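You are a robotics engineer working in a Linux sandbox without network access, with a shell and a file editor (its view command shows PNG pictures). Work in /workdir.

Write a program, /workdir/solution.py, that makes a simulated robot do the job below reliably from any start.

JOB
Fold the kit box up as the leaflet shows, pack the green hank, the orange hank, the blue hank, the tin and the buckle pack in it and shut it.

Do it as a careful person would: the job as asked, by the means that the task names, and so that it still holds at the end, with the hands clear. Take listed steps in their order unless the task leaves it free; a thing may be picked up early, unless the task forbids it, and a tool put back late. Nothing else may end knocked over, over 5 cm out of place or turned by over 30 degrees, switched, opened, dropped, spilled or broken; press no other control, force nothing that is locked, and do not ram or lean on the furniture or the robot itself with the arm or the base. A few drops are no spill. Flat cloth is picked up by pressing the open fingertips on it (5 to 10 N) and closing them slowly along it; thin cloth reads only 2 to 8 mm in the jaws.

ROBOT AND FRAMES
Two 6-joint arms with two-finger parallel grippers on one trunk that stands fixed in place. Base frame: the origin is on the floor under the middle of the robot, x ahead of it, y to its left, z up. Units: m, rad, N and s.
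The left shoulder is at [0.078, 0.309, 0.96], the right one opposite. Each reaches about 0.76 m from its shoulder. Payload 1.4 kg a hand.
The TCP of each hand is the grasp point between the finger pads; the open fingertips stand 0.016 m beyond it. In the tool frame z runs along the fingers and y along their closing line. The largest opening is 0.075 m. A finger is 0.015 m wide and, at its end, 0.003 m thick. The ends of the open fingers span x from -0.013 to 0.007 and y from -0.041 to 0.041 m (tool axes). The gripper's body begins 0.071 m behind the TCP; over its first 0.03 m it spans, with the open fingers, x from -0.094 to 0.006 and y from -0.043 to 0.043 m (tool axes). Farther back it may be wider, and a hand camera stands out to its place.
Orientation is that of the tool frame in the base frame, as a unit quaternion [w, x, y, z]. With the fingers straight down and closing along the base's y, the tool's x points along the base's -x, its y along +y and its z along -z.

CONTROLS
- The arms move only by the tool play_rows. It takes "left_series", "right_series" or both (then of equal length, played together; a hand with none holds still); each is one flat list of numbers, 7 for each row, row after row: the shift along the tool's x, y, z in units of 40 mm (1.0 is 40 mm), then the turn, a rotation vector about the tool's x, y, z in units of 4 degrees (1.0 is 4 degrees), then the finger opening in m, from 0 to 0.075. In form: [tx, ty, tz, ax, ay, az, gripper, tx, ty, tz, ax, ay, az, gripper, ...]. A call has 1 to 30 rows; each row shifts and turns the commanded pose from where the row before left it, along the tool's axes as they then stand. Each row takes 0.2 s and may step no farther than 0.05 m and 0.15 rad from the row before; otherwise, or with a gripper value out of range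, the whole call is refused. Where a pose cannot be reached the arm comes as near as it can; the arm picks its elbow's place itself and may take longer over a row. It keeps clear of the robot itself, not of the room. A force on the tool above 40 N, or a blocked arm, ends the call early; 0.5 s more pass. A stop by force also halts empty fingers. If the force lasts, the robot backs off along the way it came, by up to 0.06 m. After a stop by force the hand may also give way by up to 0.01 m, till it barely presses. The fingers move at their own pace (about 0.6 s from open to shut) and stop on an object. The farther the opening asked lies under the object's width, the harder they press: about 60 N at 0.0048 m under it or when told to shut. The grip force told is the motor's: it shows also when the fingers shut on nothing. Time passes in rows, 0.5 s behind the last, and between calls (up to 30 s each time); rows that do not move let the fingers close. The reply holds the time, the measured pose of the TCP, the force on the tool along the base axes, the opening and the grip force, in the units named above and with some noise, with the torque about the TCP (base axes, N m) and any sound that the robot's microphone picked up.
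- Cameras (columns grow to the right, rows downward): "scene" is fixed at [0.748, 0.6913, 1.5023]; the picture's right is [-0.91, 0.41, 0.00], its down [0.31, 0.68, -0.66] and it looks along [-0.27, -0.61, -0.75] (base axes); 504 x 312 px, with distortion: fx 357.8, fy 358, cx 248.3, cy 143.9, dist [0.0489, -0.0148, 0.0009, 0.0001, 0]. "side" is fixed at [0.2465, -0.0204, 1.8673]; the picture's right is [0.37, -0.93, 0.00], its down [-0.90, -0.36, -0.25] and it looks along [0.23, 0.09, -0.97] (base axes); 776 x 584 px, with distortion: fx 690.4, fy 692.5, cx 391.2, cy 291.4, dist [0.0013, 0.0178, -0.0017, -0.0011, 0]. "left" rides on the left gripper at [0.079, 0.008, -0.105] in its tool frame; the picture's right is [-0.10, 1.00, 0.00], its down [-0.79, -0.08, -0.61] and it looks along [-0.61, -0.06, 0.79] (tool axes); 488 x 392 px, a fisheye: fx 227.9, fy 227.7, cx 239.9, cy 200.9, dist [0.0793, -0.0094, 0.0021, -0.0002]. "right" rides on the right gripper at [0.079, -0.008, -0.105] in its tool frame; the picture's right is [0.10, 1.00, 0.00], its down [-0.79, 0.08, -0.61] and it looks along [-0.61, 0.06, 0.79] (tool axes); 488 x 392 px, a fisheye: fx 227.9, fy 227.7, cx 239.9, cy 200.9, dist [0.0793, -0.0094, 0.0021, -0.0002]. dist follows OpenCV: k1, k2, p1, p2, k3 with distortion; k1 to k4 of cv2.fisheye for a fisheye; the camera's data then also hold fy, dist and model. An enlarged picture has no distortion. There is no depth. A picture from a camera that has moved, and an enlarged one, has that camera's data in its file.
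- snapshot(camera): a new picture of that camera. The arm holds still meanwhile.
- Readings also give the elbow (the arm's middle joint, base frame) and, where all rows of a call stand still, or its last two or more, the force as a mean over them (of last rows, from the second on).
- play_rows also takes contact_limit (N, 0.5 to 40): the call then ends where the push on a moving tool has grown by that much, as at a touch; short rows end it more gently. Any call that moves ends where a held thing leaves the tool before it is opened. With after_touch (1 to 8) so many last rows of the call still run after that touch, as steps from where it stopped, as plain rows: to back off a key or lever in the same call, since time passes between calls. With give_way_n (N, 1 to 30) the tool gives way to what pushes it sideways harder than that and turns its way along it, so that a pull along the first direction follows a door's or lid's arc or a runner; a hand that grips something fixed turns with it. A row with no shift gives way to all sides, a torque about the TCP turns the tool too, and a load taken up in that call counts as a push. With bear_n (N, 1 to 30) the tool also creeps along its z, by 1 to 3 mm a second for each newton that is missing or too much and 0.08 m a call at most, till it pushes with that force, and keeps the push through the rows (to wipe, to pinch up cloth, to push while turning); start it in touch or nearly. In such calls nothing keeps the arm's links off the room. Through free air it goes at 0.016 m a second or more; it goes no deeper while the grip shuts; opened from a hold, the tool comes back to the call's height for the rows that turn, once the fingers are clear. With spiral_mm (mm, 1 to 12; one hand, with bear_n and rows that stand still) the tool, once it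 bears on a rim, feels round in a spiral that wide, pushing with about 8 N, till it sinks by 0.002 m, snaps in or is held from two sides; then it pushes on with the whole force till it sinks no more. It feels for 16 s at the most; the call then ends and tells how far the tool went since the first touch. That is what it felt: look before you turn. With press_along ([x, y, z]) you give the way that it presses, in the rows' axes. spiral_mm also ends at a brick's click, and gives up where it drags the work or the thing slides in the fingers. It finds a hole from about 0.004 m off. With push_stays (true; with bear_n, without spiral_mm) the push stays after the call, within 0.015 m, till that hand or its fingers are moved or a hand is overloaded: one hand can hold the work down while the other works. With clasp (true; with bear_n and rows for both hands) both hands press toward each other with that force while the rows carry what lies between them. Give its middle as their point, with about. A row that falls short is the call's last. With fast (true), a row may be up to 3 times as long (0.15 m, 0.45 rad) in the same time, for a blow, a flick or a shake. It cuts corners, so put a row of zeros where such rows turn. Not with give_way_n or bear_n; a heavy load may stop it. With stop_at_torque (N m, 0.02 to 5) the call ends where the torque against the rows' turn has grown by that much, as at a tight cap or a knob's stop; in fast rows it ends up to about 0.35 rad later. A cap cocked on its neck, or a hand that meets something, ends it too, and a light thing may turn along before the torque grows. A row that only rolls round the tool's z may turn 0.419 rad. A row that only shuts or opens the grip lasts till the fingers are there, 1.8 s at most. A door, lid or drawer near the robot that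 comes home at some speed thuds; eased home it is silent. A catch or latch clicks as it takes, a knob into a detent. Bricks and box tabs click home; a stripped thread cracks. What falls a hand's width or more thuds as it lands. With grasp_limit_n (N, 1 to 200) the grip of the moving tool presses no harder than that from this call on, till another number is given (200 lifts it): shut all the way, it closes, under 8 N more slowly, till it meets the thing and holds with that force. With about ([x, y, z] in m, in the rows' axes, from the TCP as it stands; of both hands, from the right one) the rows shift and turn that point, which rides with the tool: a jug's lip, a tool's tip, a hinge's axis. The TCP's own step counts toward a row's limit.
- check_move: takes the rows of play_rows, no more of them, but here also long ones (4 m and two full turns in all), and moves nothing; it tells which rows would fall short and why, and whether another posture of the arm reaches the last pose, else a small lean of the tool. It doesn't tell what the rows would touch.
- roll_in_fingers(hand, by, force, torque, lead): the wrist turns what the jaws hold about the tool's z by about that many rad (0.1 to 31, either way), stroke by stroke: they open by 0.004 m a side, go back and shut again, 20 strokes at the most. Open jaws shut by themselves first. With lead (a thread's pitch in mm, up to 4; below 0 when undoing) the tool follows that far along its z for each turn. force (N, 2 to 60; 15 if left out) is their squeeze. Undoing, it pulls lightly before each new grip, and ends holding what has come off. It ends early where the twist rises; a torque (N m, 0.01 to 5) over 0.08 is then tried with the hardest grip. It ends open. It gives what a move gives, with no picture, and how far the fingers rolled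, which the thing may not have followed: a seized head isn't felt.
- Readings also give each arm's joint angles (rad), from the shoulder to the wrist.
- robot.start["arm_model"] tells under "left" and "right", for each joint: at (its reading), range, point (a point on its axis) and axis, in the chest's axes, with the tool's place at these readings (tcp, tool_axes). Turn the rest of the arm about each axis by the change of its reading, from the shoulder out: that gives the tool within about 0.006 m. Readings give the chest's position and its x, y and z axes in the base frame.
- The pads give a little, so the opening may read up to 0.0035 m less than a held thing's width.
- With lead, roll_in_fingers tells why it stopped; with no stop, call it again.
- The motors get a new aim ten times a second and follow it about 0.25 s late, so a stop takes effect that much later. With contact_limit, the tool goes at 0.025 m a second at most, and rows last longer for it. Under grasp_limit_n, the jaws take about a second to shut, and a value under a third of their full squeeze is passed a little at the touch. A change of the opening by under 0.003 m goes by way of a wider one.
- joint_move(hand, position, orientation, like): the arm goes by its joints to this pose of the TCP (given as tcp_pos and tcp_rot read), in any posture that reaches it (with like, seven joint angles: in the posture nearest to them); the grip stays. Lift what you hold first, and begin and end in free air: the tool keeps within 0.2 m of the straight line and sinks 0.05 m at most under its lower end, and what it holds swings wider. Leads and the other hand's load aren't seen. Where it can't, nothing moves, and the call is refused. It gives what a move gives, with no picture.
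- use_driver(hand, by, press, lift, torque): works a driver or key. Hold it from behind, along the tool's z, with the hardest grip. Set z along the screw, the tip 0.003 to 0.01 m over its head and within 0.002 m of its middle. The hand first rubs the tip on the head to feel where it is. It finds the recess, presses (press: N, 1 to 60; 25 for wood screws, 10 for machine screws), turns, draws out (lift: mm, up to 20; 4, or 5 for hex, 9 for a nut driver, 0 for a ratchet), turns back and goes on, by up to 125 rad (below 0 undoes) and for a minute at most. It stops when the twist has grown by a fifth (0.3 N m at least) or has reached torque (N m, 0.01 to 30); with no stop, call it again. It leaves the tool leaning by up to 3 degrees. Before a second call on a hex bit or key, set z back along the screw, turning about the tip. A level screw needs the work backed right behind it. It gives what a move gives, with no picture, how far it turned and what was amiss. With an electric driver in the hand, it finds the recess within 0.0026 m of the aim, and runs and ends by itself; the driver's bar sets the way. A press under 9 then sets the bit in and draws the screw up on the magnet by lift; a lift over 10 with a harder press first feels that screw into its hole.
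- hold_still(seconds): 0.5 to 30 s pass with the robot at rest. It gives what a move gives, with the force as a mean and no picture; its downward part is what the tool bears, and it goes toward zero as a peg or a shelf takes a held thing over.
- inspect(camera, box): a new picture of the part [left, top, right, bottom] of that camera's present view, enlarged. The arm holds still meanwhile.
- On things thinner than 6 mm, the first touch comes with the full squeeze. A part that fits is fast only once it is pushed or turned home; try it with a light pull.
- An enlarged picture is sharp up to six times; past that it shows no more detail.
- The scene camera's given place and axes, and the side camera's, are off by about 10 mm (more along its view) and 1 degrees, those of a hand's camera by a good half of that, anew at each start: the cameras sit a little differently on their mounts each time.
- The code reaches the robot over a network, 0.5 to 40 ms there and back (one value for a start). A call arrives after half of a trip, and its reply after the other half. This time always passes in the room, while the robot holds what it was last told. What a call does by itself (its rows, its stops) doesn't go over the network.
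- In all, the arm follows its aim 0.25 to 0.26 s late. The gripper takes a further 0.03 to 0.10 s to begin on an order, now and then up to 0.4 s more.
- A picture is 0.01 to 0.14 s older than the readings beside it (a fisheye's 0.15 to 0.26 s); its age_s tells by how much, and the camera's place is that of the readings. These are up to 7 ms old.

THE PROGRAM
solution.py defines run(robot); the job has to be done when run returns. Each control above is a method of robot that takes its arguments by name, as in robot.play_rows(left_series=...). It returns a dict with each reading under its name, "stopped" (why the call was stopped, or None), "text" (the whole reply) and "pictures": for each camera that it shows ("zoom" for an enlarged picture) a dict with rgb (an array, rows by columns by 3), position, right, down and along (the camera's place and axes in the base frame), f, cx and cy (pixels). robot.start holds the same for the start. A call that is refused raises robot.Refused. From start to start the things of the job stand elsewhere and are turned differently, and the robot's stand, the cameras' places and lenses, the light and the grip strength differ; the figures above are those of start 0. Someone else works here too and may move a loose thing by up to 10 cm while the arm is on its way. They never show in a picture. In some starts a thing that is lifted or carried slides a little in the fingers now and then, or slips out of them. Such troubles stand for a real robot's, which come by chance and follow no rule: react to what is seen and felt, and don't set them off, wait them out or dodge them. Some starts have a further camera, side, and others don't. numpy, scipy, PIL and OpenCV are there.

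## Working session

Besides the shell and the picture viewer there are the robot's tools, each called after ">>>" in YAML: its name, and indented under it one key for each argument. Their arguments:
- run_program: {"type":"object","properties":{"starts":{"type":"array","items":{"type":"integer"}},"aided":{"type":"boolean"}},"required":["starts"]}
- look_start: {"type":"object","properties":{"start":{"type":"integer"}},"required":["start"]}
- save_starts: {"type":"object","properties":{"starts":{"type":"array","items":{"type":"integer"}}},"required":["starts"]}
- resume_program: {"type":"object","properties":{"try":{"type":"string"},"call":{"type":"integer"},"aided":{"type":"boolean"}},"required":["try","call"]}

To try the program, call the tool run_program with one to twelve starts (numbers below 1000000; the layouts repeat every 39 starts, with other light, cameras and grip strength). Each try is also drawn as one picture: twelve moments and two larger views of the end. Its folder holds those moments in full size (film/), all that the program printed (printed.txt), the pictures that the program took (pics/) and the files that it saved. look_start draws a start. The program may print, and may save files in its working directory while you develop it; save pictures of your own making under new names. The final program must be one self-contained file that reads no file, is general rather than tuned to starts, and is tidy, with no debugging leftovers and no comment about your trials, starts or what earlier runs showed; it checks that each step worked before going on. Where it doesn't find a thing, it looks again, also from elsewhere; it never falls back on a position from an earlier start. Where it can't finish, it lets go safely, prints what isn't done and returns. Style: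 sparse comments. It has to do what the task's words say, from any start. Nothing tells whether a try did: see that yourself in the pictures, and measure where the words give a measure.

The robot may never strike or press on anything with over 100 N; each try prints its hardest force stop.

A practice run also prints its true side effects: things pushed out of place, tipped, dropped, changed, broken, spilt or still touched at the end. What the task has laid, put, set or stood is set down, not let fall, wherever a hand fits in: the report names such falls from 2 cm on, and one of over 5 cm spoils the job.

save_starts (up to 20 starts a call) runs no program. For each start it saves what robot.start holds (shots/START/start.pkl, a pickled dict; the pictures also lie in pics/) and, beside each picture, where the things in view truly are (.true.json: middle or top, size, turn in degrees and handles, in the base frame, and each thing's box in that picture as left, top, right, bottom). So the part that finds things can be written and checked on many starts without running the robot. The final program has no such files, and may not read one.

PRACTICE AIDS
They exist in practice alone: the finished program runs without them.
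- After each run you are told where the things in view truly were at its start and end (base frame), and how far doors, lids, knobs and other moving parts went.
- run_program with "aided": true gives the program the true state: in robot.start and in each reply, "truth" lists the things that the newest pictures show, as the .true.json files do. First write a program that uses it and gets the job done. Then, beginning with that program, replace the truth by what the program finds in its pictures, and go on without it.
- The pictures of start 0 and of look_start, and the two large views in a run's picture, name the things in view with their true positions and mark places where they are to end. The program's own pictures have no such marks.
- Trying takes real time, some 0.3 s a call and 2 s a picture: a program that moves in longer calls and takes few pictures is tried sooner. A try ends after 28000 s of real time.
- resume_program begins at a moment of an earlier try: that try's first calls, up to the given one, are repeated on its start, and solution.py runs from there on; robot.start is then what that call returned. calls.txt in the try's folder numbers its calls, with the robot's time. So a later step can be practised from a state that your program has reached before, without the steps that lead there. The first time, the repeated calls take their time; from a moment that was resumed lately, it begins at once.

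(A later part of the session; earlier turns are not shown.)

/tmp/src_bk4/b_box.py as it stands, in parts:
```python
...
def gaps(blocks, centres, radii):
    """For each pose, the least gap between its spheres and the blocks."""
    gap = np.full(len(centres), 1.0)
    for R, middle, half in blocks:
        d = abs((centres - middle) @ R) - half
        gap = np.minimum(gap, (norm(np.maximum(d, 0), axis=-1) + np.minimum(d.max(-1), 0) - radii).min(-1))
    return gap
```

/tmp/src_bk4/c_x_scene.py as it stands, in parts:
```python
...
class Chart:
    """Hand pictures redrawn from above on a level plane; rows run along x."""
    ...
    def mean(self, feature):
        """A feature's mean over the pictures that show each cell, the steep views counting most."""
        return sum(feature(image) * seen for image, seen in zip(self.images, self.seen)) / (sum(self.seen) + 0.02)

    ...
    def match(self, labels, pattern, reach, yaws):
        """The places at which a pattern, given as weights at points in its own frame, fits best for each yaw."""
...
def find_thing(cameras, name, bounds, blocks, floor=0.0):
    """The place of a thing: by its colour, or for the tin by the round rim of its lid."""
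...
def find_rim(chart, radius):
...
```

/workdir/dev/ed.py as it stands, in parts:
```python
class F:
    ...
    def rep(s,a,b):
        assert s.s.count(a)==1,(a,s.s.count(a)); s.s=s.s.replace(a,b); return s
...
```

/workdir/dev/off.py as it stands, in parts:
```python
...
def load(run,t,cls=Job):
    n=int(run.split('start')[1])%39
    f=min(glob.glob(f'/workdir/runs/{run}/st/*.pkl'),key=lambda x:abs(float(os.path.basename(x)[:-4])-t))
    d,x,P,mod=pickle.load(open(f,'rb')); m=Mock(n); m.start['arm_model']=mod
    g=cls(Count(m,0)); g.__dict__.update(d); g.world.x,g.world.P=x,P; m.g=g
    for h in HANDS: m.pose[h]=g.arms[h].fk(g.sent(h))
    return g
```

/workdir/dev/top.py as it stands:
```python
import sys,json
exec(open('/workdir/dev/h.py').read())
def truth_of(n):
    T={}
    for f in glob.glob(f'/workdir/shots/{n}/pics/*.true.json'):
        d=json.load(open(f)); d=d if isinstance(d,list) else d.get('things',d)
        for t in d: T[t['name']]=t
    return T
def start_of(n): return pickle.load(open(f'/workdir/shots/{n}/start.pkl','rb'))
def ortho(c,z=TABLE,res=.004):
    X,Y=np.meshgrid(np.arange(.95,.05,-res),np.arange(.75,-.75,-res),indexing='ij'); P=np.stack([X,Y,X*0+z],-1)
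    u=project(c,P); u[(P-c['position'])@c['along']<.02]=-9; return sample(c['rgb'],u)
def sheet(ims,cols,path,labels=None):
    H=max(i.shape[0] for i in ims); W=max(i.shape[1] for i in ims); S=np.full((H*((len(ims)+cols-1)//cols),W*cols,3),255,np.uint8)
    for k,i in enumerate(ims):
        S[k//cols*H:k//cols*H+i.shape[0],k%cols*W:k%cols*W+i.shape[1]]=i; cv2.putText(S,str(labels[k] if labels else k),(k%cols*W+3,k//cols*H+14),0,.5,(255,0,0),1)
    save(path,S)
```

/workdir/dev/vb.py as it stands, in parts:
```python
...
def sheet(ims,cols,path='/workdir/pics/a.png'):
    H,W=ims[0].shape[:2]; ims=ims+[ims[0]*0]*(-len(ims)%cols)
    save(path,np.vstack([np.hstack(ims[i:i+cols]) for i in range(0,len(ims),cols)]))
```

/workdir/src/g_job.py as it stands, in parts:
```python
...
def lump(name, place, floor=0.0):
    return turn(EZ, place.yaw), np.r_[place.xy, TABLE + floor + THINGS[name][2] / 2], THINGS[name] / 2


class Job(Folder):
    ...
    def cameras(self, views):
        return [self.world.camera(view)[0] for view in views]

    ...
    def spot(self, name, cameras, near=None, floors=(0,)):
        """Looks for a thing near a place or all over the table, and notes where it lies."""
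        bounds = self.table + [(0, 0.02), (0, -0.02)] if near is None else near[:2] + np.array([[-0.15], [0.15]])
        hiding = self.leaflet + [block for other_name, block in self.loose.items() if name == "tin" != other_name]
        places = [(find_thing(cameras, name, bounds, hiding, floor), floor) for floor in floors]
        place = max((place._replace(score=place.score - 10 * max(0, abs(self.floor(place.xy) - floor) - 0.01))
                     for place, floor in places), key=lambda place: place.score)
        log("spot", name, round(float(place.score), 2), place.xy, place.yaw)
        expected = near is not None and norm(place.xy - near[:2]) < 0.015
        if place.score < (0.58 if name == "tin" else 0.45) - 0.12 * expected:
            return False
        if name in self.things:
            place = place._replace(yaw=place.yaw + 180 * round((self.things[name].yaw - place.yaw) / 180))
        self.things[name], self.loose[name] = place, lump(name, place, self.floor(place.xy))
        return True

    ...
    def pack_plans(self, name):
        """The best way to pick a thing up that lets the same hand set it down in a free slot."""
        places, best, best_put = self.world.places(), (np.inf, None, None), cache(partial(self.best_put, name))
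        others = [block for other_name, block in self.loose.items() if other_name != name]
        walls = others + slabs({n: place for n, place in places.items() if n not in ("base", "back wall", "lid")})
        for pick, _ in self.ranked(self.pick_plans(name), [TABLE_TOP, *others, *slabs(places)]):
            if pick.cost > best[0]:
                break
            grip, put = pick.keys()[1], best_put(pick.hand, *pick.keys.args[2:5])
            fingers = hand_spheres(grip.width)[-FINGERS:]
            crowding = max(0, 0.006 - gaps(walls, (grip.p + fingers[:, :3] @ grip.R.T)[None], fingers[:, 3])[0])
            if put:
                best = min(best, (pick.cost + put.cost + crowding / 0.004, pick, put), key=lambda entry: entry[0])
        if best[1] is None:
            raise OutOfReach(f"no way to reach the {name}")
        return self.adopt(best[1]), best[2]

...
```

```bash
cd /workdir; cat src/c_x_scene.py; cat dev/h.py; cat dev/res.py; cat dev/fullrun.py; cat dev/off.py
```

```text
# Length, width and height of the things to pack.
THINGS = {"green hank": mm([93, 28, 20]), "orange hank": mm([93, 28, 20]), "blue hank": mm([93, 28, 20]),
          "tin": mm([41, 41, 18]), "buckle pack": mm([52, 36, 18])}
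LEAFLET, LEAFLET_LEAN = mm([410, 290]), 25
WORKTOP = np.array([[0.16, -0.72], [0.9, 0.72]])
Place = namedtuple("Place", "score xy yaw")


def hues(image):
    """For each coloured thing, where a balanced picture shows its colour."""
    r, g, b = np.moveaxis(image + 0.01, 2, 0)
    return {"green hank": (g > 0.97 * r) & (g > 1.2 * b) & (g < 0.55), "blue hank": (b > 1.35 * r) & (b > 1.25 * g),
            "orange hank": (r > 1.55 * g) & (g > 1.45 * b), "buckle pack": (r > 1.6 * g) & (g < 1.3 * b)}


def board(foot):
    """The leaflet as a block, from the place of its foot."""
    R = turn(EZ, foot.yaw) @ turn(EY, LEAFLET_LEAN)
    return R, np.r_[foot.xy, TABLE] + R @ [0.02, 0, LEAFLET[1] / 2], np.r_[0.02, LEAFLET / 2]


def veil(camera, block, margin):
    """The pixels that a block hides."""
    R, middle, half = block
    corners = np.array(list(itertools.product((-1, 1), repeat=3))) * (half + margin) @ R.T + middle
    points = np.vstack([np.linspace(a, b, 6) for a, b in itertools.combinations(corners, 2)])
    pixels = project(camera, points[unit(points - camera["position"]) @ camera["along"] > 0.1])
    mask = np.zeros(camera["rgb"].shape[:2], np.uint8)
    if len(pixels) > 2:
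        cv2.fillConvexPoly(mask, cv2.convexHull(pixels.clip(-9999, 9999).astype(np.int32)), 1)
    return mask


def past_fingers(camera, image):
    """The pixels that the camera's own hand leaves free."""
    spheres = hand_spheres(camera.get("opening", OPEN))
    spheres = spheres[spheres[:, 0] < 0]
    near = uncovered(placed(camera, camera["mount"], camera["axes"]), spheres[:, :3], spheres[:, 3] * 1.7 + 0.002) == 0
    dark = (image.mean(2) < 0.62) & (np.ptp(image, axis=2) < 0.1) & ~hues(image)["green hank"]
    return 1 - cv2.dilate((near & dark).astype(np.uint8), np.ones((9, 9), np.uint8))


class Chart:
    """Hand pictures redrawn from above on a level plane; rows run along x."""

    def __init__(self, cameras, bounds, cell, height, blocks=()):
        self.low, self.cell = np.array(bounds[0]), cell
        self.x, self.y = (np.arange(low, high, cell) for low, high in zip(*bounds))
        self.points = np.dstack(np.meshgrid(self.x, self.y, TABLE + height, indexing="ij"))
        self.images, self.seen = [], []
        for camera in cameras:
            image = balanced(camera)
            clear = uncovered(camera, *camera["arm"]) & past_fingers(camera, image)
            for block in blocks:
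                clear &= 1 - veil(camera, block, 0.012)
            rays, pixels = unit(self.points - camera["position"]), project(camera, self.points)
            self.images.append(sample(image, pixels))
            self.seen.append((sample(clear * np.float32(1), pixels) > 0.9) & (rays @ camera["along"] > 0.55))
            self.seen[-1] = self.seen[-1] * np.float32(rays[..., 2] ** 2)

    def mean(self, feature):
        """A feature's mean over the pictures that show each cell, the steep views counting most."""
        return sum(feature(image) * seen for image, seen in zip(self.images, self.seen)) / (sum(self.seen) + 0.02)

    def cells(self, points):
        return (np.asarray(points)[..., :2] - self.low) / self.cell

    def covered(self, places, margin):
        """The cells under the card, and within a margin of it."""
        mask = np.zeros(self.points.shape[:2], np.uint8)
        for name, (R, t) in places.items():
            cv2.fillPoly(mask, [self.cells(RINGS[name] @ R.T + t)[:, ::-1].round().astype(np.int32)], 1)
        return cv2.distanceTransform(1 - mask, cv2.DIST_L2, 3) * self.cell <= margin

    def match(self, labels, pattern, reach, yaws):
        """The places at which a pattern, given as weights at points in its own frame, fits best for each yaw."""
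        steps = np.arange(-int(reach / self.cell), int(reach / self.cell) + 1) * self.cell
        grid, found = np.dstack(np.meshgrid(steps, steps, indexing="ij")), []
        for yaw in yaws:
            kernel = pattern(grid @ turn(EZ, yaw)[:2, :2]).astype(np.float32)
            scores = cv2.filter2D(labels.astype(np.float32), -1, kernel, borderType=cv2.BORDER_CONSTANT)
            i, j = np.unravel_index(scores.argmax(), scores.shape)
            found.append(Place(scores[i, j] / kernel[kernel > 0].sum(), np.array([self.x[i], self.y[j]]), yaw))
        return sorted(found, key=lambda place: -place.score)


def find_card(cameras, angles, yaws):
    """The likely places of the box, best first."""
    plan = Chart([], [(-0.4, -0.4), (0.4, 0.4)], 0.004, 0)
    shape = plan.covered(fold(angles), 0) * np.float32(1.5) - 0.5 * plan.covered(fold(angles), 0.025)
    chart = Chart(cameras, WORKTOP - [(0.06, 0), (0, 0)], 0.006, CARD)
    return chart.match(chart.mean(card_map), lambda p: sample(shape.astype(np.float32), plan.cells(p)[..., ::-1]),
                       0.38, yaws)


def find_table(cameras, places):
    """The table's front right and back left corners: the first steps in colour that run all along it."""
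    chart, bounds = Chart(cameras, WORKTOP, 0.003, 0), WORKTOP.copy()
    seen = (sum(chart.seen) > 0.1) & ~chart.covered(places, 0.02)

    def edge(axis, band, places, order):
        def step(image):
            image = cv2.GaussianBlur(image, (0, 0), 1)
            return abs(np.roll(image, 2, axis) - np.roll(image, -2, axis)).max(2) / (image.max(2) + 0.05)

        steps = cv2.dilate(np.moveaxis(chart.mean(step), axis, 0), np.ones((3, 1), np.uint8))[:, band]
        known = np.moveaxis(seen, axis, 0)[:, band]
        strength = np.array([np.percentile(row[k], 20) if k.sum() > 50 else 0 for row, k in zip(steps, known)])
        for i in order:
            if strength[i] > 0.05 and strength[i] >= strength[max(0, i - 3):i + 4].max():
                return places[i]
        return places[order[-1]]

    band = (chart.x > 0.34) & (chart.x < 0.75)
    bounds[0, 1] = edge(1, band, chart.y, np.flatnonzero(chart.y < -0.35)[:2:-1])
    bounds[1, 1] = edge(1, band, chart.y, np.flatnonzero(chart.y > 0.35)[:-3])
    band = (chart.y > bounds[0, 1]) & (chart.y < bounds[1, 1])
    bounds[0, 0] = edge(0, band, chart.x, np.flatnonzero(chart.x < 0.42)[:2:-1])
    return bounds


def find_leaflet(cameras, table, places):
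    """The place of the leaflet's foot: a thin dark line on the table, with drawings of the card behind it."""
    chart = Chart(cameras, [(0.42, table[0, 1] + 0.03), (1.0, table[1, 1] - 0.03)], 0.003, 0)

    def line(image):
        light = cv2.GaussianBlur(image.mean(2), (0, 0), 1)
        before = np.roll(light, 6, 0)
        return ((np.minimum(before, np.roll(light, -4, 0)) - light) * 8 * (before > 0.7)).clip(0, 1)

    def pattern(p):
        return (abs(p[..., 0]) < 0.004) * np.sign(LEAFLET[0] / 2 - abs(p[..., 1])) * (abs(p[..., 1]) < 0.25)

    free = ~chart.covered(places, 0.012)
    drawn = (chart.mean(lambda image: card_map(image) > 0) > 0.6) & free
    near = cv2.distanceTransform((~drawn).astype(np.uint8), cv2.DIST_L2, 3) * chart.cell < 0.13
    return chart.match(chart.mean(line) * (free & near), pattern, 0.25, np.arange(-30, 31, 2))[0]


def find_thing(cameras, name, bounds, blocks, floor=0.0):
    """The place of a thing: by its colour, or for the tin by the round rim of its lid."""
    length, width, height = THINGS[name]
    if name == "tin":
        return find_rim(Chart(cameras, bounds, 0.002, floor + height, blocks), width / 2)

    def pattern(p):
        along, across = abs(p[..., 0]), abs(p[..., 1])
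        if "hank" in name:
            beyond = np.hypot(np.maximum(along - (length - width) / 2, 0), across) - width / 2
            return (beyond < 0) * (along > 0.013) - 0.5 * (beyond > 0.002) * (beyond < 0.012)
        beyond = np.maximum(along - length / 2, across - width / 2)
        return (beyond < 0) - 0.5 * (beyond > 0.002) * (beyond < 0.012)

    chart = Chart(cameras, bounds, 0.002, floor + 0.55 * height, blocks)
    labels = chart.mean(lambda image: hues(image)[name] * 1.25 - 0.25)
    best = chart.match(labels, pattern, 0.06, range(0, 180, 15))[0]
    return chart.match(labels, pattern, 0.06, best.yaw + np.arange(-9, 10, 3))[0]


def find_rim(chart, radius):
    ways = rad(np.arange(0, 360, 15))
    ways = np.c_[np.cos(ways), np.sin(ways)]

    def rim(image):
        light = cv2.GaussianBlur(image.mean(2), (0, 0), 0.6)
        slope, shifts = np.dstack(np.gradient(light)), (ways * radius / chart.cell).round().astype(int)
        grey = (np.ptp(image, axis=2) < 0.12) & (light > 0.35)
        fits = [np.roll((abs(slope @ way) - abs(slope @ (way[::-1] * [1, -1])) / 2).clip(-0.02, 0.04), -shift, (0, 1))
                for way, shift in zip(ways, shifts)]
        cord = sum(mask for name, mask in hues(image).items() if "hank" in name)
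        plain = (cv2.blur(grey * np.float32(1), (13, 13)) > 0.8) & (cv2.blur(cord.astype(np.float32), (19, 19)) < 0.08)
        return np.mean(fits, 0) / 0.04 * plain

    chart.seen = [cv2.erode(seen, np.ones((15, 15), np.uint8)) for seen in chart.seen]
    return chart.match(chart.mean(rim), lambda p: norm(p, axis=2) < 0.003, 0.004, [0])[0]
# development harness: logging, checkpoints
import sys,os,pickle,glob,time
exec(open('/workdir/dev/lib.py').read())
import types; sys.modules['job']=types.ModuleType('job'); Place.__module__='job'; sys.modules['job'].Place=Place
LOG=open('log.txt','a') if 'runs' in os.getcwd() else sys.stdout
def log(*a): print(*a,file=LOG,flush=True)
def save(path,rgb): cv2.imwrite(path,np.ascontiguousarray(rgb[...,::-1]))
def draw(c,places,k=1,col=(0,255,0)):
    im=cv2.resize(c['rgb'],None,fx=k,fy=k,interpolation=cv2.INTER_CUBIC)
    for n,(R,t) in places.items():
        P=np.c_[PANELS[n].outline,np.full(len(PANELS[n].outline),CARD/2)]@R.T+t
        Q=np.concatenate([np.linspace(a,b,8) for a,b in zip(P,np.roll(P,-1,0))])
        u=(project(c,Q)+.5)*k-.5
        cv2.polylines(im,[np.round(u*16).clip(-1e6,1e6).astype(np.int32)],True,col,1,cv2.LINE_AA,4)
    return im
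def truth(g):
    T=g.reply.get('truth') or []
    return {t['name'][8:]:round(t['now']) for t in T if 'now' in t and t['name'].startswith('kit') and abs(t['now'])>.6},[(*t['centre'][:2],t['yaw'],t['tilt']) for t in T if t['name']=='kit box']
f1=lambda v:' '.join('%.0f'%x for x in v)
def state(g,tag,hs=HANDS):
    R0,t0=g.world.frame(); out=['%.0f'%g.reply['t'],tag]; o=np.array([0,0,TIP])
    for h in hs:
        p,R=g.pose(h); a,B=g.world.tool(h,g.aim[h])
        out+=[h[0].upper(),'tip',f1(R0.T@(p+R@o-t0)*1e3),'| miss',f1(R0.T@(a+B@o-p-R@o)*1e3),'| F',f1(R0.T@np.array(g.reply[h+'_contact_force'])),'| w %.1f g %.0f'%(g.opening(h)*1e3,g.reply[h+'_grip_force'])]
    if os.path.exists('/workdir/JE'): out+=['je',deg(g.sent(hs[0])-g.q[hs[0]]).round(1)]
    out+=[l for l in g.reply['text'].split('\n') if not l.startswith(('left','right','chest','t:'))]
    if 'truth' in g.reply: out+=truth(g)
    log(*out)
def keep(g,tag=''):
    os.makedirs('st',exist_ok=True); d={k:v for k,v in g.__dict__.items() if k not in('robot','world','arms','reply')}
    pickle.dump((d,g.world.x,g.world.P,g.robot.start.get('arm_model')),open('st/%.1f.pkl'%g.reply['t'],'wb')); log('keep',tag,'t',g.reply['t'],'call',getattr(g.robot,'n','?'))
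class Count:
    def __init__(s,robot,n): s.robot=robot; s.start=robot.start; s.Refused=robot.Refused; s.n=n; s.t=robot.start['t']
    def __getattr__(s,name):
        f=getattr(s.robot,name)
        def call(**k):
            r=f(**k); s.n+=1; return r
        return call
def resume(robot,run,cls,n=0):
    f=min(glob.glob(f'/workdir/runs/{run if run[-1]==chr(47) else run+chr(42)}/st/*.pkl'),key=lambda x:abs(float(os.path.basename(x)[:-4])-robot.start['t'])); log('from',f,robot.start['t'])
    d,x,P,m=pickle.load(open(f,'rb')); robot.start['arm_model']=m; robot.start.setdefault('chest position',[0,0,.96])
    g=cls(Count(robot,n)); g.__dict__.update(d); g.world.x,g.world.P=x,P; return g
NS=[0]
def show(g,v,k=1):
    NS[0]+=1; os.makedirs('my',exist_ok=True); save('my/%03d.png'%NS[0],draw(g.world.camera(v)[0],g.world.places(),k))
    pickle.dump((v,g.world.x,g.world.P,g.reply.get('truth'),getattr(g.world,'prior',None)),open('my/%03d.pkl'%NS[0],'wb'))
def peek(g,at,half=50,cam='side'):
    c=pickle.load(open('/workdir/shots/%d/start.pkl'%int(os.getcwd().split('start')[-1].split('_')[0]),'rb'))['pictures'][cam]; R0,t0=g.world.frame()
    u=project(c,R0@mm(at)+t0); H,W=c['rgb'].shape[:2]; hy=half*H/W; x=np.clip(u[0],half,W-half); y=np.clip(u[1],hy,H-hy)
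    z=g.robot.inspect(camera=cam,box=[int(x-half),int(y-hy),int(x+half),int(y+hy)])['pictures']['zoom']
    NS[0]+=1; os.makedirs('my',exist_ok=True); save('my/%03d.png'%NS[0],z['rgb'])
_fit=World.fit
def _fit2(w,v): w.prior=(w.x.copy(),w.P.copy()); return _fit(w,v)
World.fit=_fit2
class Dev(Job):
    def go(s,goals,*a):
        super().go(goals,*a); s.record(goals)
    def record(s,goals):
        with open('arrivals.txt','a') as f:
            for h in goals: print(s.reply['t'],HANDS.index(h),*np.r_[s.aim[h],s.lead[h],s.q[h]].round(4),file=f)
    def seen(s,v,m): show(s,v); log('  look',NS[0],v['hand'],'%.2f'%m,{k:round(a) for k,a in s.world.angles().items() if abs(a)>1},s.world.x[BOX:BOX+3]*[1e3,1e3,57.3])
    def trace(s,tag,h,*a):
        if a and isinstance(a[0],Stroke): k=a[0]; log('  stroke',k.name,'flip',k.flip,'lean',k.lean,'tilt',k.tilt,'along',k.along,'pin %.1f shut %.1f'%(k.pin*1e3,k.shut*1e3))
        if tag.startswith('KEEP'):
            if 'truth' in s.robot.start: full(s,tag)
            return keep(s,tag)
        state(s,tag,[h] if h else HANDS)
def calib(g,b):
    w=g.world; w.x[BOX:BOX+3]=b
    for k,(p,yaw,pitch,roll) in enumerate([([.36,.2,.95],35,0,0),([.46,.17,.86],0,28,17),([.42,.16,.84],75,6,-17)]):
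        g.go({h:Key(np.array(p)*[1,sg,1]+[0,.03,0],turn(EZ,-sg*yaw)@expm(rad([sg*roll,-pitch,0]))@DOWN,OPEN) for h,sg in zip(HANDS,(1,-1))})
        for h in HANDS:
            v=g.view(h); w.see_fingertips(v); g.seen(v,w.fit(v))
def zoomhand(g,h,box=(150,120,330,260)):
    z=g.robot.inspect(camera=h,box=list(box))['pictures']['zoom']; NS[0]+=1; os.makedirs('my',exist_ok=True); save('my/%03d.png'%NS[0],z['rgb'])
def spy(g,h,c,at,half=40):
    R0,t0=g.world.frame(); u=project(c,R0@mm(at)+t0); x=np.clip(u[0],half,488-half); y=np.clip(u[1],half*.7,392-half*.7); zoomhand(g,h,[int(x-half),int(y-half*.7),int(x+half),int(y+half*.7)])
def bk(g,tip,z,y,w=0.,F=(0,0,0)):
    R0,t0=g.world.frame(); return fingertip(R0@mm(tip)+t0,R0@axes(np.array(z,float),np.array(y,float)),w,R0@np.array(F,float))
class Null:
    def __init__(s,r): s.start=r.start; s.Refused=r.Refused
    def __getattr__(s,n): return lambda **k:{**s.start,'stopped':None,'text':''}
def full(g,tag,cam='side'):
    r=g.robot.snapshot(camera=cam); NS[0]+=1; os.makedirs('my',exist_ok=True); save('my/%03d.png'%NS[0],r['pictures'][cam]['rgb'])
    if 'truth' in r: g.reply['truth']=r['truth']
    state(g,tag)

def attempt(g,*steps):
    import traceback
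    try:
        for n in steps: getattr(g,n)()
        log('ALL DONE')
    except Trouble as e: log('GAVE UP',e)
    except Exception: log(traceback.format_exc())
    g.leave(); full(g,'end','scene')
STEPS=('survey','bend_inner_wall','raise_sides','fold_ears','close_front','fold_lid','pack','shut')
exec(open('/workdir/dev/h.py').read())
NEXT={'bent':2,'side':2,'ear':3,'lifted':4,'tray':5,'wing':5,'flap':5,'raised':6,'hank':6,'tin':6,'pack':6,'packed':7}
def run(robot):
    import re
    st=os.getcwd().split('start')[-1].split('_')[0].split('/')[0]; t=robot.start['t']; best=None
    for f in glob.glob(f'/workdir/runs/*_start{st}/log.txt'):
        for m in re.finditer(r'^keep KEEP (.*) t ([\d.]+) call (\d+)',open(f).read(),re.M):
            e=(abs(float(m[2])-t),-NEXT.get(m[1].split()[-1],0),f.split('/')[-2],m[1],int(m[3]))
            best=min(best or e,e)
    log('resume',best); g=resume(robot,best[2]+'/',Dev,best[4])
    if os.path.exists('/workdir/dev/pre.py'): exec(open('/workdir/dev/pre.py').read(),{**globals(),'g':g})
    k=-best[1]; last=int(open('/workdir/LAST').read()) if os.path.exists('/workdir/LAST') else 8
    attempt(g,*STEPS[k:max(last,k+1)])
exec(open('/workdir/dev/h.py').read())
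def run(robot):
    attempt(Dev(Count(robot,0)),*STEPS)
# offline: a Job from a checkpoint, for planning checks.  g=load('090_start36',404)
exec(open('/workdir/dev/vb.py').read()); exec(open('/workdir/dev/mock.py').read())
def load(run,t,cls=Job):
    n=int(run.split('start')[1])%39
    f=min(glob.glob(f'/workdir/runs/{run}/st/*.pkl'),key=lambda x:abs(float(os.path.basename(x)[:-4])-t))
    d,x,P,mod=pickle.load(open(f,'rb')); m=Mock(n); m.start['arm_model']=mod
    g=cls(Count(m,0)); g.__dict__.update(d); g.world.x,g.world.P=x,P; m.g=g
    for h in HANDS: m.pose[h]=g.arms[h].fk(g.sent(h))
    return g
```

```bash
cd /workdir; cp -r src /tmp/src_bk5; cat dev/mock.py; cat dev/ed.py; cat dev/sm.py | head -40; python3 dev/cl.py 092_start17/ 2>/dev/null | tail -50 | cut -c1-260
```

```text
class Mock:
    class Refused(Exception): pass
    def __init__(s,n):
        s.start=pickle.load(open(f'/workdir/shots/{n}/start.pkl','rb')); s.t=0; s.n=0
        s.arms={h:Arm(s.start['arm_model'][h],np.array(s.start['chest position'])) for h in HANDS}
        s.q={h:np.array(s.start[h+'_joint angles'])[JOINTS] for h in HANDS}; s.w={h:OPEN for h in HANDS}; s.pose={}; s.g=None; s.wid=None
        for h in HANDS:
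            s.pose[h]=np.array(s.start[h+'_tcp_pos']),Rotation.from_quat(np.roll(s.start[h+'_tcp_rot'],-1)).as_matrix()
    def reply(s):
        r={'t':s.t,'stopped':None,'text':''}
        for h in HANDS:
            q=s.g.aim[h] if s.g else s.q[h]; p,R=s.arms[h].fk(q)
            r.update({h+'_tcp_pos':p,h+'_tcp_rot':np.roll(Rotation.from_matrix(R).as_quat(),1),h+'_joint angles':np.insert(q,2,0),h+'_width':s.wid(h) if s.wid else s.w[h],h+'_grip_force':0,h+'_contact_force':[0,0,0]})
        return r
    def play_rows(s,**k):
        s.n+=1
        for h in HANDS:
            if h+'_series' not in k: continue
            rows=np.reshape(k[h+'_series'],(-1,7)); assert len(rows)<=30; f=3 if k.get('fast') else 1
            for r in rows:
                assert norm(r[:3])*.04<=.05*f and norm(r[3:6])*rad(4)<=.15*f and 0<=r[6]<=.075,r
                p,R=s.pose[h]; s.pose[h]=p+R@r[:3]*.04,R@expm(r[3:6]*rad(4)); s.w[h]=r[6]
                q,room=s.arms[h].ik(*s.pose[h]); s.q[h]=q[0]; L=s.arms[h].limits
                if (q<L[:,0]-.01).any() or (q>L[:,1]+.01).any(): print('LIMIT',h,q)
        s.t+=.5+.2*len(rows); return s.reply()
    def hold_still(s,seconds): s.t+=seconds; return s.reply()
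    def snapshot(s,camera):
        c=dict(s.start['pictures'][camera]); c['rgb']=c['rgb']*0; return {**s.reply(),'pictures':{camera:c}}
    def check_move(s,**k): return {'text':'every row is in reach'}
    def joint_move(s,hand,position,orientation,like=None):
        s.pose[hand]=np.array(position),Rotation.from_quat(np.roll(orientation,-1)).as_matrix(); s.t+=1; return s.reply()
class F:
    def __init__(s,n): s.p='/workdir/src/'+n+'.py'; s.s=open(s.p).read()
    def rep(s,a,b):
        assert s.s.count(a)==1,(a,s.s.count(a)); s.s=s.s.replace(a,b); return s
    def cut(s,a,b,new):
        assert s.s.count(a)==1,(a,s.s.count(a)); i=s.s.index(a); j=s.s.index(b,i); s.s=s.s[:i]+new+s.s[j:]; return s
    def __enter__(s): return s
    def __exit__(s,t,*a):
        if t is None: open(s.p,'w').write(s.s)
# short summary of runs: milestones, troubles
import sys,glob,re
for d in sorted(glob.glob('/workdir/runs/%s*'%sys.argv[1])):
    out=[]; t=0; acts=[]
    for l in open(d+'/log.txt'):
        w=l.split()
        if not w: continue
        if w[0].isdigit(): t=int(w[0])
        if w[0]=='stroke': acts.append('s')
        elif w[0] in('overfold','slide','lift','roll','raise','pack','lid'): acts.append({'overfold':'o','slide':'S','lift':'L','roll':'R','raise':'U','pack':'p','lid':'D'}[w[0]])
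        elif len(w)>1 and w[1]=='twist': acts.append('t')
        elif len(w)>2 and w[1]=='ear' and w[2]!='left': acts.append('w')
        elif w[0]=='keep' and len(w)>2:
            n=l.split('KEEP')[-1].split(' t ')[0].split(); out.append('%s[%s]%d#%s'%(''.join(x[0] for x in n) if len(n)>1 else n[0][:5],''.join(acts),t,w[-1])); acts=[]
        elif w[0]=='WHY': out.append('<stop@%d %s>'%(t,re.sub(r".*stopped in|\(the readings.*|the force on the tool passed its limit at|; the commanded.*",'',l.strip())[:70]))
        elif w[0] in('TROUBLE','GAVE','ALL','realign') or 'Error' in l or l.startswith('  File'): out.append('<%s@%d>'%(l.strip()[:110],t))
    print(d[14:],' '.join(out),''.join(acts),'end',t,'\n')
1044 KEEP tin L tip -87 414 215 miss 3 2 -0 F 2 0 2 w 74.7 g 0 R tip 60 -33 110 miss 0 1 4 F -0 1 -2 w 51.7 g 0 {} @431,-0.094,1,0
 look 167 right 0.98 {Lbe=62} [424 -95 1]
spot green hank 0.78 [ 0.346 -0.097] 90
in tray green hank [-78. -1. 13.] [14.409 46.621]
spot orange hank 0.99 [ 0.392 -0.099] 93
in tray orange hank [-32. -4. 13.] [16.011 47.065]
spot blue hank 1.07 [ 0.428 -0.097] 87
in tray blue hank [ 4. -2. 13.] [16.816 47.269]
spot buckle pack 0.94 [ 0.48 -0.083] 78
in tray buckle pack [56. 12. 12.] [23.202 29.281]
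spot tin 0.43 [ 0.338 -0.211] 0
 look 168 left 0.99 {T=76 I=111} [424 -94 1]
spot green hank 0.74 [ 0.348 -0.098] 90
in tray green hank [-76. -3. 13.] [14.522 46.654]
spot orange hank 0.95 [ 0.392 -0.098] 90
in tray orange hank [-32. -4. 13.] [14.522 46.654]
spot blue hank 1.02 [ 0.428 -0.096] 87
in tray blue hank [ 4. -2. 13.] [16.927 47.296]
spot buckle pack 0.9 [ 0.48 -0.082] 78
in tray buckle pack [56. 11. 12.] [23.255 29.31 ]
spot tin 0.37 [ 0.296 -0.178] 0
spot tin 0.64 [ 0.483 -0.133] 0
pack tin right 1.59 (120, 1, 15, 0, 0, -12) 0.9 ((60, -32), 90, 1, np.int64(3), 0)
spot tin 0.91 [ 0.481 -0.129] 0
1068 grip R tip 59 -36 11 miss -2 -0 1 F -0 -0 3 w 39.6 g 20 {} @431,-0.094,1,0
 look 170 right 0.90 {T=74 I=114} [423 -95 1]
1072 carried R tip 59 -31 91 miss 2 0 3 F -7 -3 -1 w 39.6 g 20 {} @431,-0.094,1,0
1077 down R tip 58 -32 10 miss 2 -0 -6 F -1 1 8 w 39.6 g 20 {} @431,-0.094,1,0
1080 KEEP tin L tip -87 416 217 miss 3 -1 -2 F 2 -1 1 w 74.7 g 0 R tip 58 -33 108 miss 2 1 6 F -0 -0 -2 w 51.8 g 0 {} @432,-0.094,1,0
spot green hank 0.73 [ 0.346 -0.097] 90
in tray green hank [-78. -1. 13.] [14.381 46.613]
spot orange hank 1.01 [ 0.394 -0.099] 90
in tray orange hank [-30. -4. 13.] [14.381 46.613]
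spot blue hank 1.07 [ 0.426 -0.097] 87
in tray blue hank [ 2. -2. 13.] [16.789 47.262]
spot buckle pack 0.93 [ 0.478 -0.081] 72
in tray buckle pack [54. 14. 12.] [25.31 30.363]
spot tin 0.47 [ 0.332 -0.211] 0
 look 173 left 0.99 {T=71 I=116} [424 -94 1]
spot green hank 0.73 [ 0.348 -0.098] 90
in tray green hank [-76. -3. 13.] [14.482 46.643]
spot orange hank 0.96 [ 0.392 -0.098] 90
in tray orange hank [-32. -4. 13.] [14.482 46.643]
spot blue hank 1.01 [ 0.428 -0.096] 90
in tray blue hank [ 4. -2. 13.] [14.482 46.643]
spot buckle pack 0.88 [ 0.478 -0.082] 75
in tray buckle pack [54. 11. 12.] [24.327 29.882]
spot tin 0.36 [0.518 0.026] 0
GAVE UP could not pack the things
1089 end L tip -87 415 214 miss 1 0 0 F 3 0 3 w 74.7 g 0 R tip -91 -225 216 miss -1 -0 -2 F 2 1 2 w 74.5 g 0 {} @432,-0.094,1,0
```

```bash
cd /workdir; cat dev/vb.py | head -40; python3 - <<'E'
import pickle
d=pickle.load(open('/tmp/tin.pkl','rb')) if 0 else None
E
grep -n "def gaps" -A12 src/*.py; ls /tmp/*.py | head -40; grep -l tin.pkl /tmp/*.py dev/*.py
```

```text
# vision bench: load saved looks
import sys,pickle,glob,os
exec(open('/workdir/dev/top.py').read()) if 0 else exec(open('/workdir/dev/h.py').read())
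def world_of(run):
    n=int(run.split('start')[1].split('_')[0].strip('/'))
    m=pickle.load(open(sorted(glob.glob(run+'/st/*.pkl'))[0],'rb'))[3]
    return World({h:Arm(m[h],np.array([0,0,.96])) for h in HANDS})
def looks(run):
    for f in sorted(glob.glob(run+'/my/*.pkl')): yield (int(os.path.basename(f)[:3]),*pickle.load(open(f,'rb')))
def sheet(ims,cols,path='/workdir/pics/a.png'):
    H,W=ims[0].shape[:2]; ims=ims+[ims[0]*0]*(-len(ims)%cols)
    save(path,np.vstack([np.hstack(ims[i:i+cols]) for i in range(0,len(ims),cols)]))
src/b_box.py:105:def gaps(blocks, centres, radii):
src/b_box.py-106-    """For each pose, the least gap between its spheres and the blocks."""
src/b_box.py-107-    gap = np.full(len(centres), 1.0)
src/b_box.py-108-    for R, middle, half in blocks:
src/b_box.py-109-        d = abs((centres - middle) @ R) - half
src/b_box.py-110-        gap = np.minimum(gap, (norm(np.maximum(d, 0), axis=-1) + np.minimum(d.max(-1), 0) - radii).min(-1))
src/b_box.py-111-    return gap
/tmp/a.py
/tmp/c.py
/tmp/d.py
/tmp/d1.py
/tmp/e.py
/tmp/e1.py
/tmp/e2.py
/tmp/e3.py
/tmp/f.py
/tmp/fit.py
/tmp/g.py
/tmp/g1.py
/tmp/g2.py
/tmp/lab.py
/tmp/p1.py
/tmp/q.py
/tmp/q1.py
/tmp/r.py
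/tmp/slot.py
/tmp/t.py
/tmp/t10.py
/tmp/t2.py
/tmp/t9.py
/tmp/ti.py
/tmp/tv.py
/tmp/v1.py
/tmp/v2.py
/tmp/w1.py
/tmp/t10.py
/tmp/t9.py
```

```bash
cd /workdir; cat /tmp/t10.py; cat /tmp/t9.py; sed -n 1,30p dev/vb.py >/dev/null; grep -n "def camera" -A14 src/c_world.py
```

```text
exec(open('/workdir/dev/vb.py').read())
D=pickle.load(open('/tmp/tin.pkl','rb'))
for n,(c,tb,hid,xy) in D.items():
    p=find_thing(c,'tin',tb+[(0,.02),(0,-.02)],hid); q=find_thing(c,'tin',tb+[(0,.02),(0,-.02)],hid[:1]+[lump('tin',Place(0,xy,0))]); print(n,round(p.score,2),(p.xy-xy)*1e3,'false',round(q.score,2),q.xy)
exec(open('/workdir/dev/sv.py').read())
LOG=open('/dev/null','w'); D={}
for n in SV:
    g,V=survey_of(n); T=truth_of(n)
    for v in V: g.world.see_fingertips(v)
    g.locate_box(V[:6],range(0,360,4)); c=g.cameras(V[:6]); g.table=find_table(c,g.world.places()); g.leaflet=[board(find_leaflet(c,g.table,g.world.places()))]
    for name in TIN_LAST[:4]: g.spot(name,c)
    b=T['kit box']['centre']; off=g.world.place()[:2]-b[:2]
    D[n]=(c,g.table,g.leaflet+list(g.loose.values()),np.array(T['tin']['centre'][:2])+off)
pickle.dump(D,open('/tmp/tin.pkl','wb'))
138:    def camera(self, view):
139-        """A hand picture's camera at its true place, and how that place moves with the state."""
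140-        e, k = self.errors(view["hand"]), HANDS.index(view["hand"]) * ARM_ERRORS
141-        p, R, J = self.tool(view["hand"], view["q"], True)
142-        position = p + R @ (view["mount"] + e[16:19])
143-        J[:3] -= skew(position - p) @ J[3:]
144-        H = np.zeros((6, len(self.x)))
145-        H[:, k:k + 16], H[:3, k + 16:k + 19], H[3:, k + 19:k + 22] = J, R, R
146-        return placed(view, position, R @ expm(e[19:22]) @ view["axes"]), H
147-
148-    def place(self):
149-        return self.x[BOX:BOX + 3].copy()
150-
151-    def put(self, place, shift, degrees):
152-        k = slice(BOX, BOX + 3)
```

```bash
cd /workdir; python3 - <<'E'
import sys; sys.path.insert(0,'/workdir/dev')
from ed import F
with F('c_x_scene') as f:
    f.rep('''def find_thing(cameras, name, bounds, blocks, floor=0.0):
    """The place of a thing: by its colour, or for the tin by the round rim of its lid."""''','''def find_thing(cameras, name, bounds, blocks, others, floor):
    """The place of a thing: by its colour, or for the tin by the round rim of its lid, apart from the others."""''')
    f.rep("floor + height, blocks), width / 2)","floor + height, blocks), width / 2, others)")
    f.rep("def find_rim(chart, radius):","def find_rim(chart, radius, others):")
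    f.rep('''    chart.seen = [cv2.erode(seen, np.ones((15, 15), np.uint8)) for seen in chart.seen]
    return chart.match(chart.mean(rim), lambda''','''    chart.seen = [cv2.erode(seen, np.ones((15, 15), np.uint8)) for seen in chart.seen]
    free = gaps(others, chart.points.reshape(-1, 1, 3), radius / 2).reshape(chart.points.shape[:2]) > 0
    return chart.match(chart.mean(rim) * free, lambda''')
with F('g_job') as f:
    f.rep('''        hiding = self.leaflet + [block for other_name, block in self.loose.items() if name == "tin" != other_name]
        places = [(find_thing(cameras, name, bounds, hiding, floor), floor) for floor in floors]''','''        others = [block for other_name, block in self.loose.items() if other_name != name]
        places = [(find_thing(cameras, name, bounds, self.leaflet, others, floor), floor) for floor in floors]''')
E
cat > /tmp/t10.py <<'E'
exec(open('/workdir/dev/vb.py').read())
D=pickle.load(open('/tmp/tin.pkl','rb'))
for n,(c,tb,hid,xy) in D.items():
    p=find_thing(c,'tin',tb+[(0,.02),(0,-.02)],hid[:1],hid[1:],0); q=find_thing(c,'tin',tb+[(0,.02),(0,-.02)],hid[:1],hid[1:]+[lump('tin',Place(0,xy,0))],0); print(n,round(p.score,2),(p.xy-xy)*1e3,'false',round(q.score,2),q.xy)
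exec(open('/workdir/dev/off.py').read())
for run,t,ids in (('092_start17',1080,(126,127,128,167,168,172,173)),):
  for i in ids:
    g=load(run,t)
    if not os.path.exists(f'/workdir/runs/{run}/my/{i}.pkl'): continue
    v,x,P,T,_=pickle.load(open(f'/workdir/runs/{run}/my/{i}.pkl','rb')); g.world.x=x
    print('view',i)
    import io,contextlib
    for name in TIN_LAST: g.spot(name,g.cameras([v]),g.at(0,0,0),(CARD,))
    c=g.cameras([v]); q=find_thing(c,'tin',g.at(0,0,0)[:2]+np.array([[-.15],[.15]]),g.leaflet,list(g.loose.values()),CARD); print('false',q)
E
python3 /tmp/t10.py | grep -v "spot [gob]"
```

```text
1 0.68 [3.553 0.933] false 0.47 [0.41  0.393]
5 0.66 [2.645 1.795] false 0.44 [ 0.442 -0.204]
6 0.77 [ 2.343 -0.486] false 0.38 [ 0.313 -0.313]
18 0.76 [-17.101  -0.798] false 0.4 [ 0.491 -0.271]
24 0.44 [-21.8   -13.705] false 0.39 [0.311 0.264]
25 0.7 [-13.129  -1.576] false 0.39 [ 0.421 -0.279]
32 0.69 [-11.067  -0.537] false 0.55 [ 0.556 -0.417]
36 0.61 [12.325 -0.129] false 0.37 [0.476 0.323]
37 0.7 [-3.911 -4.316] false 0.33 [0.809 0.527]
view 126
spot tin 0.92 [ 0.47  -0.125] 0
false Place(score=np.float32(0.41515297), xy=array([ 0.288, -0.163]), yaw=0)
view 127
spot tin 0.94 [ 0.47  -0.125] 0
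false Place(score=np.float32(0.41983765), xy=array([0.304, 0.019]), yaw=0)
view 128
spot tin 0.95 [ 0.468 -0.125] 0
false Place(score=np.float32(0.3009064), xy=array([0.296, 0.027]), yaw=0)
view 167
spot tin 0.81 [ 0.488 -0.133] 0
false Place(score=np.float32(0.43067107), xy=array([ 0.338, -0.211]), yaw=0)
view 168
spot tin 0.59 [ 0.496 -0.13 ] 0
false Place(score=np.float32(0.3675092), xy=array([ 0.296, -0.178]), yaw=0)
view 172
spot tin 0.73 [ 0.482 -0.129] 0
false Place(score=np.float32(0.46997207), xy=array([ 0.332, -0.211]), yaw=0)
view 173
spot tin 0.62 [ 0.484 -0.128] 0
false Place(score=np.float32(0.36097506), xy=array([0.518, 0.026]), yaw=0)
```

```bash
cd /workdir; cat > /tmp/t11.py <<'E'
exec(open('/workdir/dev/vb.py').read())
D=pickle.load(open('/tmp/tin.pkl','rb'))
c,tb,hid,xy=D[24]; print(xy)
ch=Chart(c,[xy-.08,xy+.08],0.001,0.018,hid[:1])
ims=[cv2.resize((np.clip(im,0,1)*255*(0.5+0.5*(s>0))[...,None]).astype(np.uint8),None,fx=1.2,fy=1.2) for im,s in zip(ch.images,ch.seen)]
sheet(ims,6)
for cam in c: print(find_thing([cam],'tin',xy+np.array([[-.08],[.08]]),hid[:1],hid[1:],0))
E
python3 /tmp/t11.py
```

```text
[ 0.435 -0.46 ]
Place(score=np.float32(0.0), xy=array([ 0.355, -0.54 ]), yaw=0)
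Place(score=np.float32(0.4151054), xy=array([ 0.413, -0.474]), yaw=0)
Place(score=np.float32(0.0), xy=array([ 0.355, -0.54 ]), yaw=0)
Place(score=np.float32(0.4651093), xy=array([ 0.479, -0.386]), yaw=0)
Place(score=np.float32(0.2992409), xy=array([ 0.379, -0.516]), yaw=0)
Place(score=np.float32(0.15235324), xy=array([ 0.443, -0.402]), yaw=0)
```

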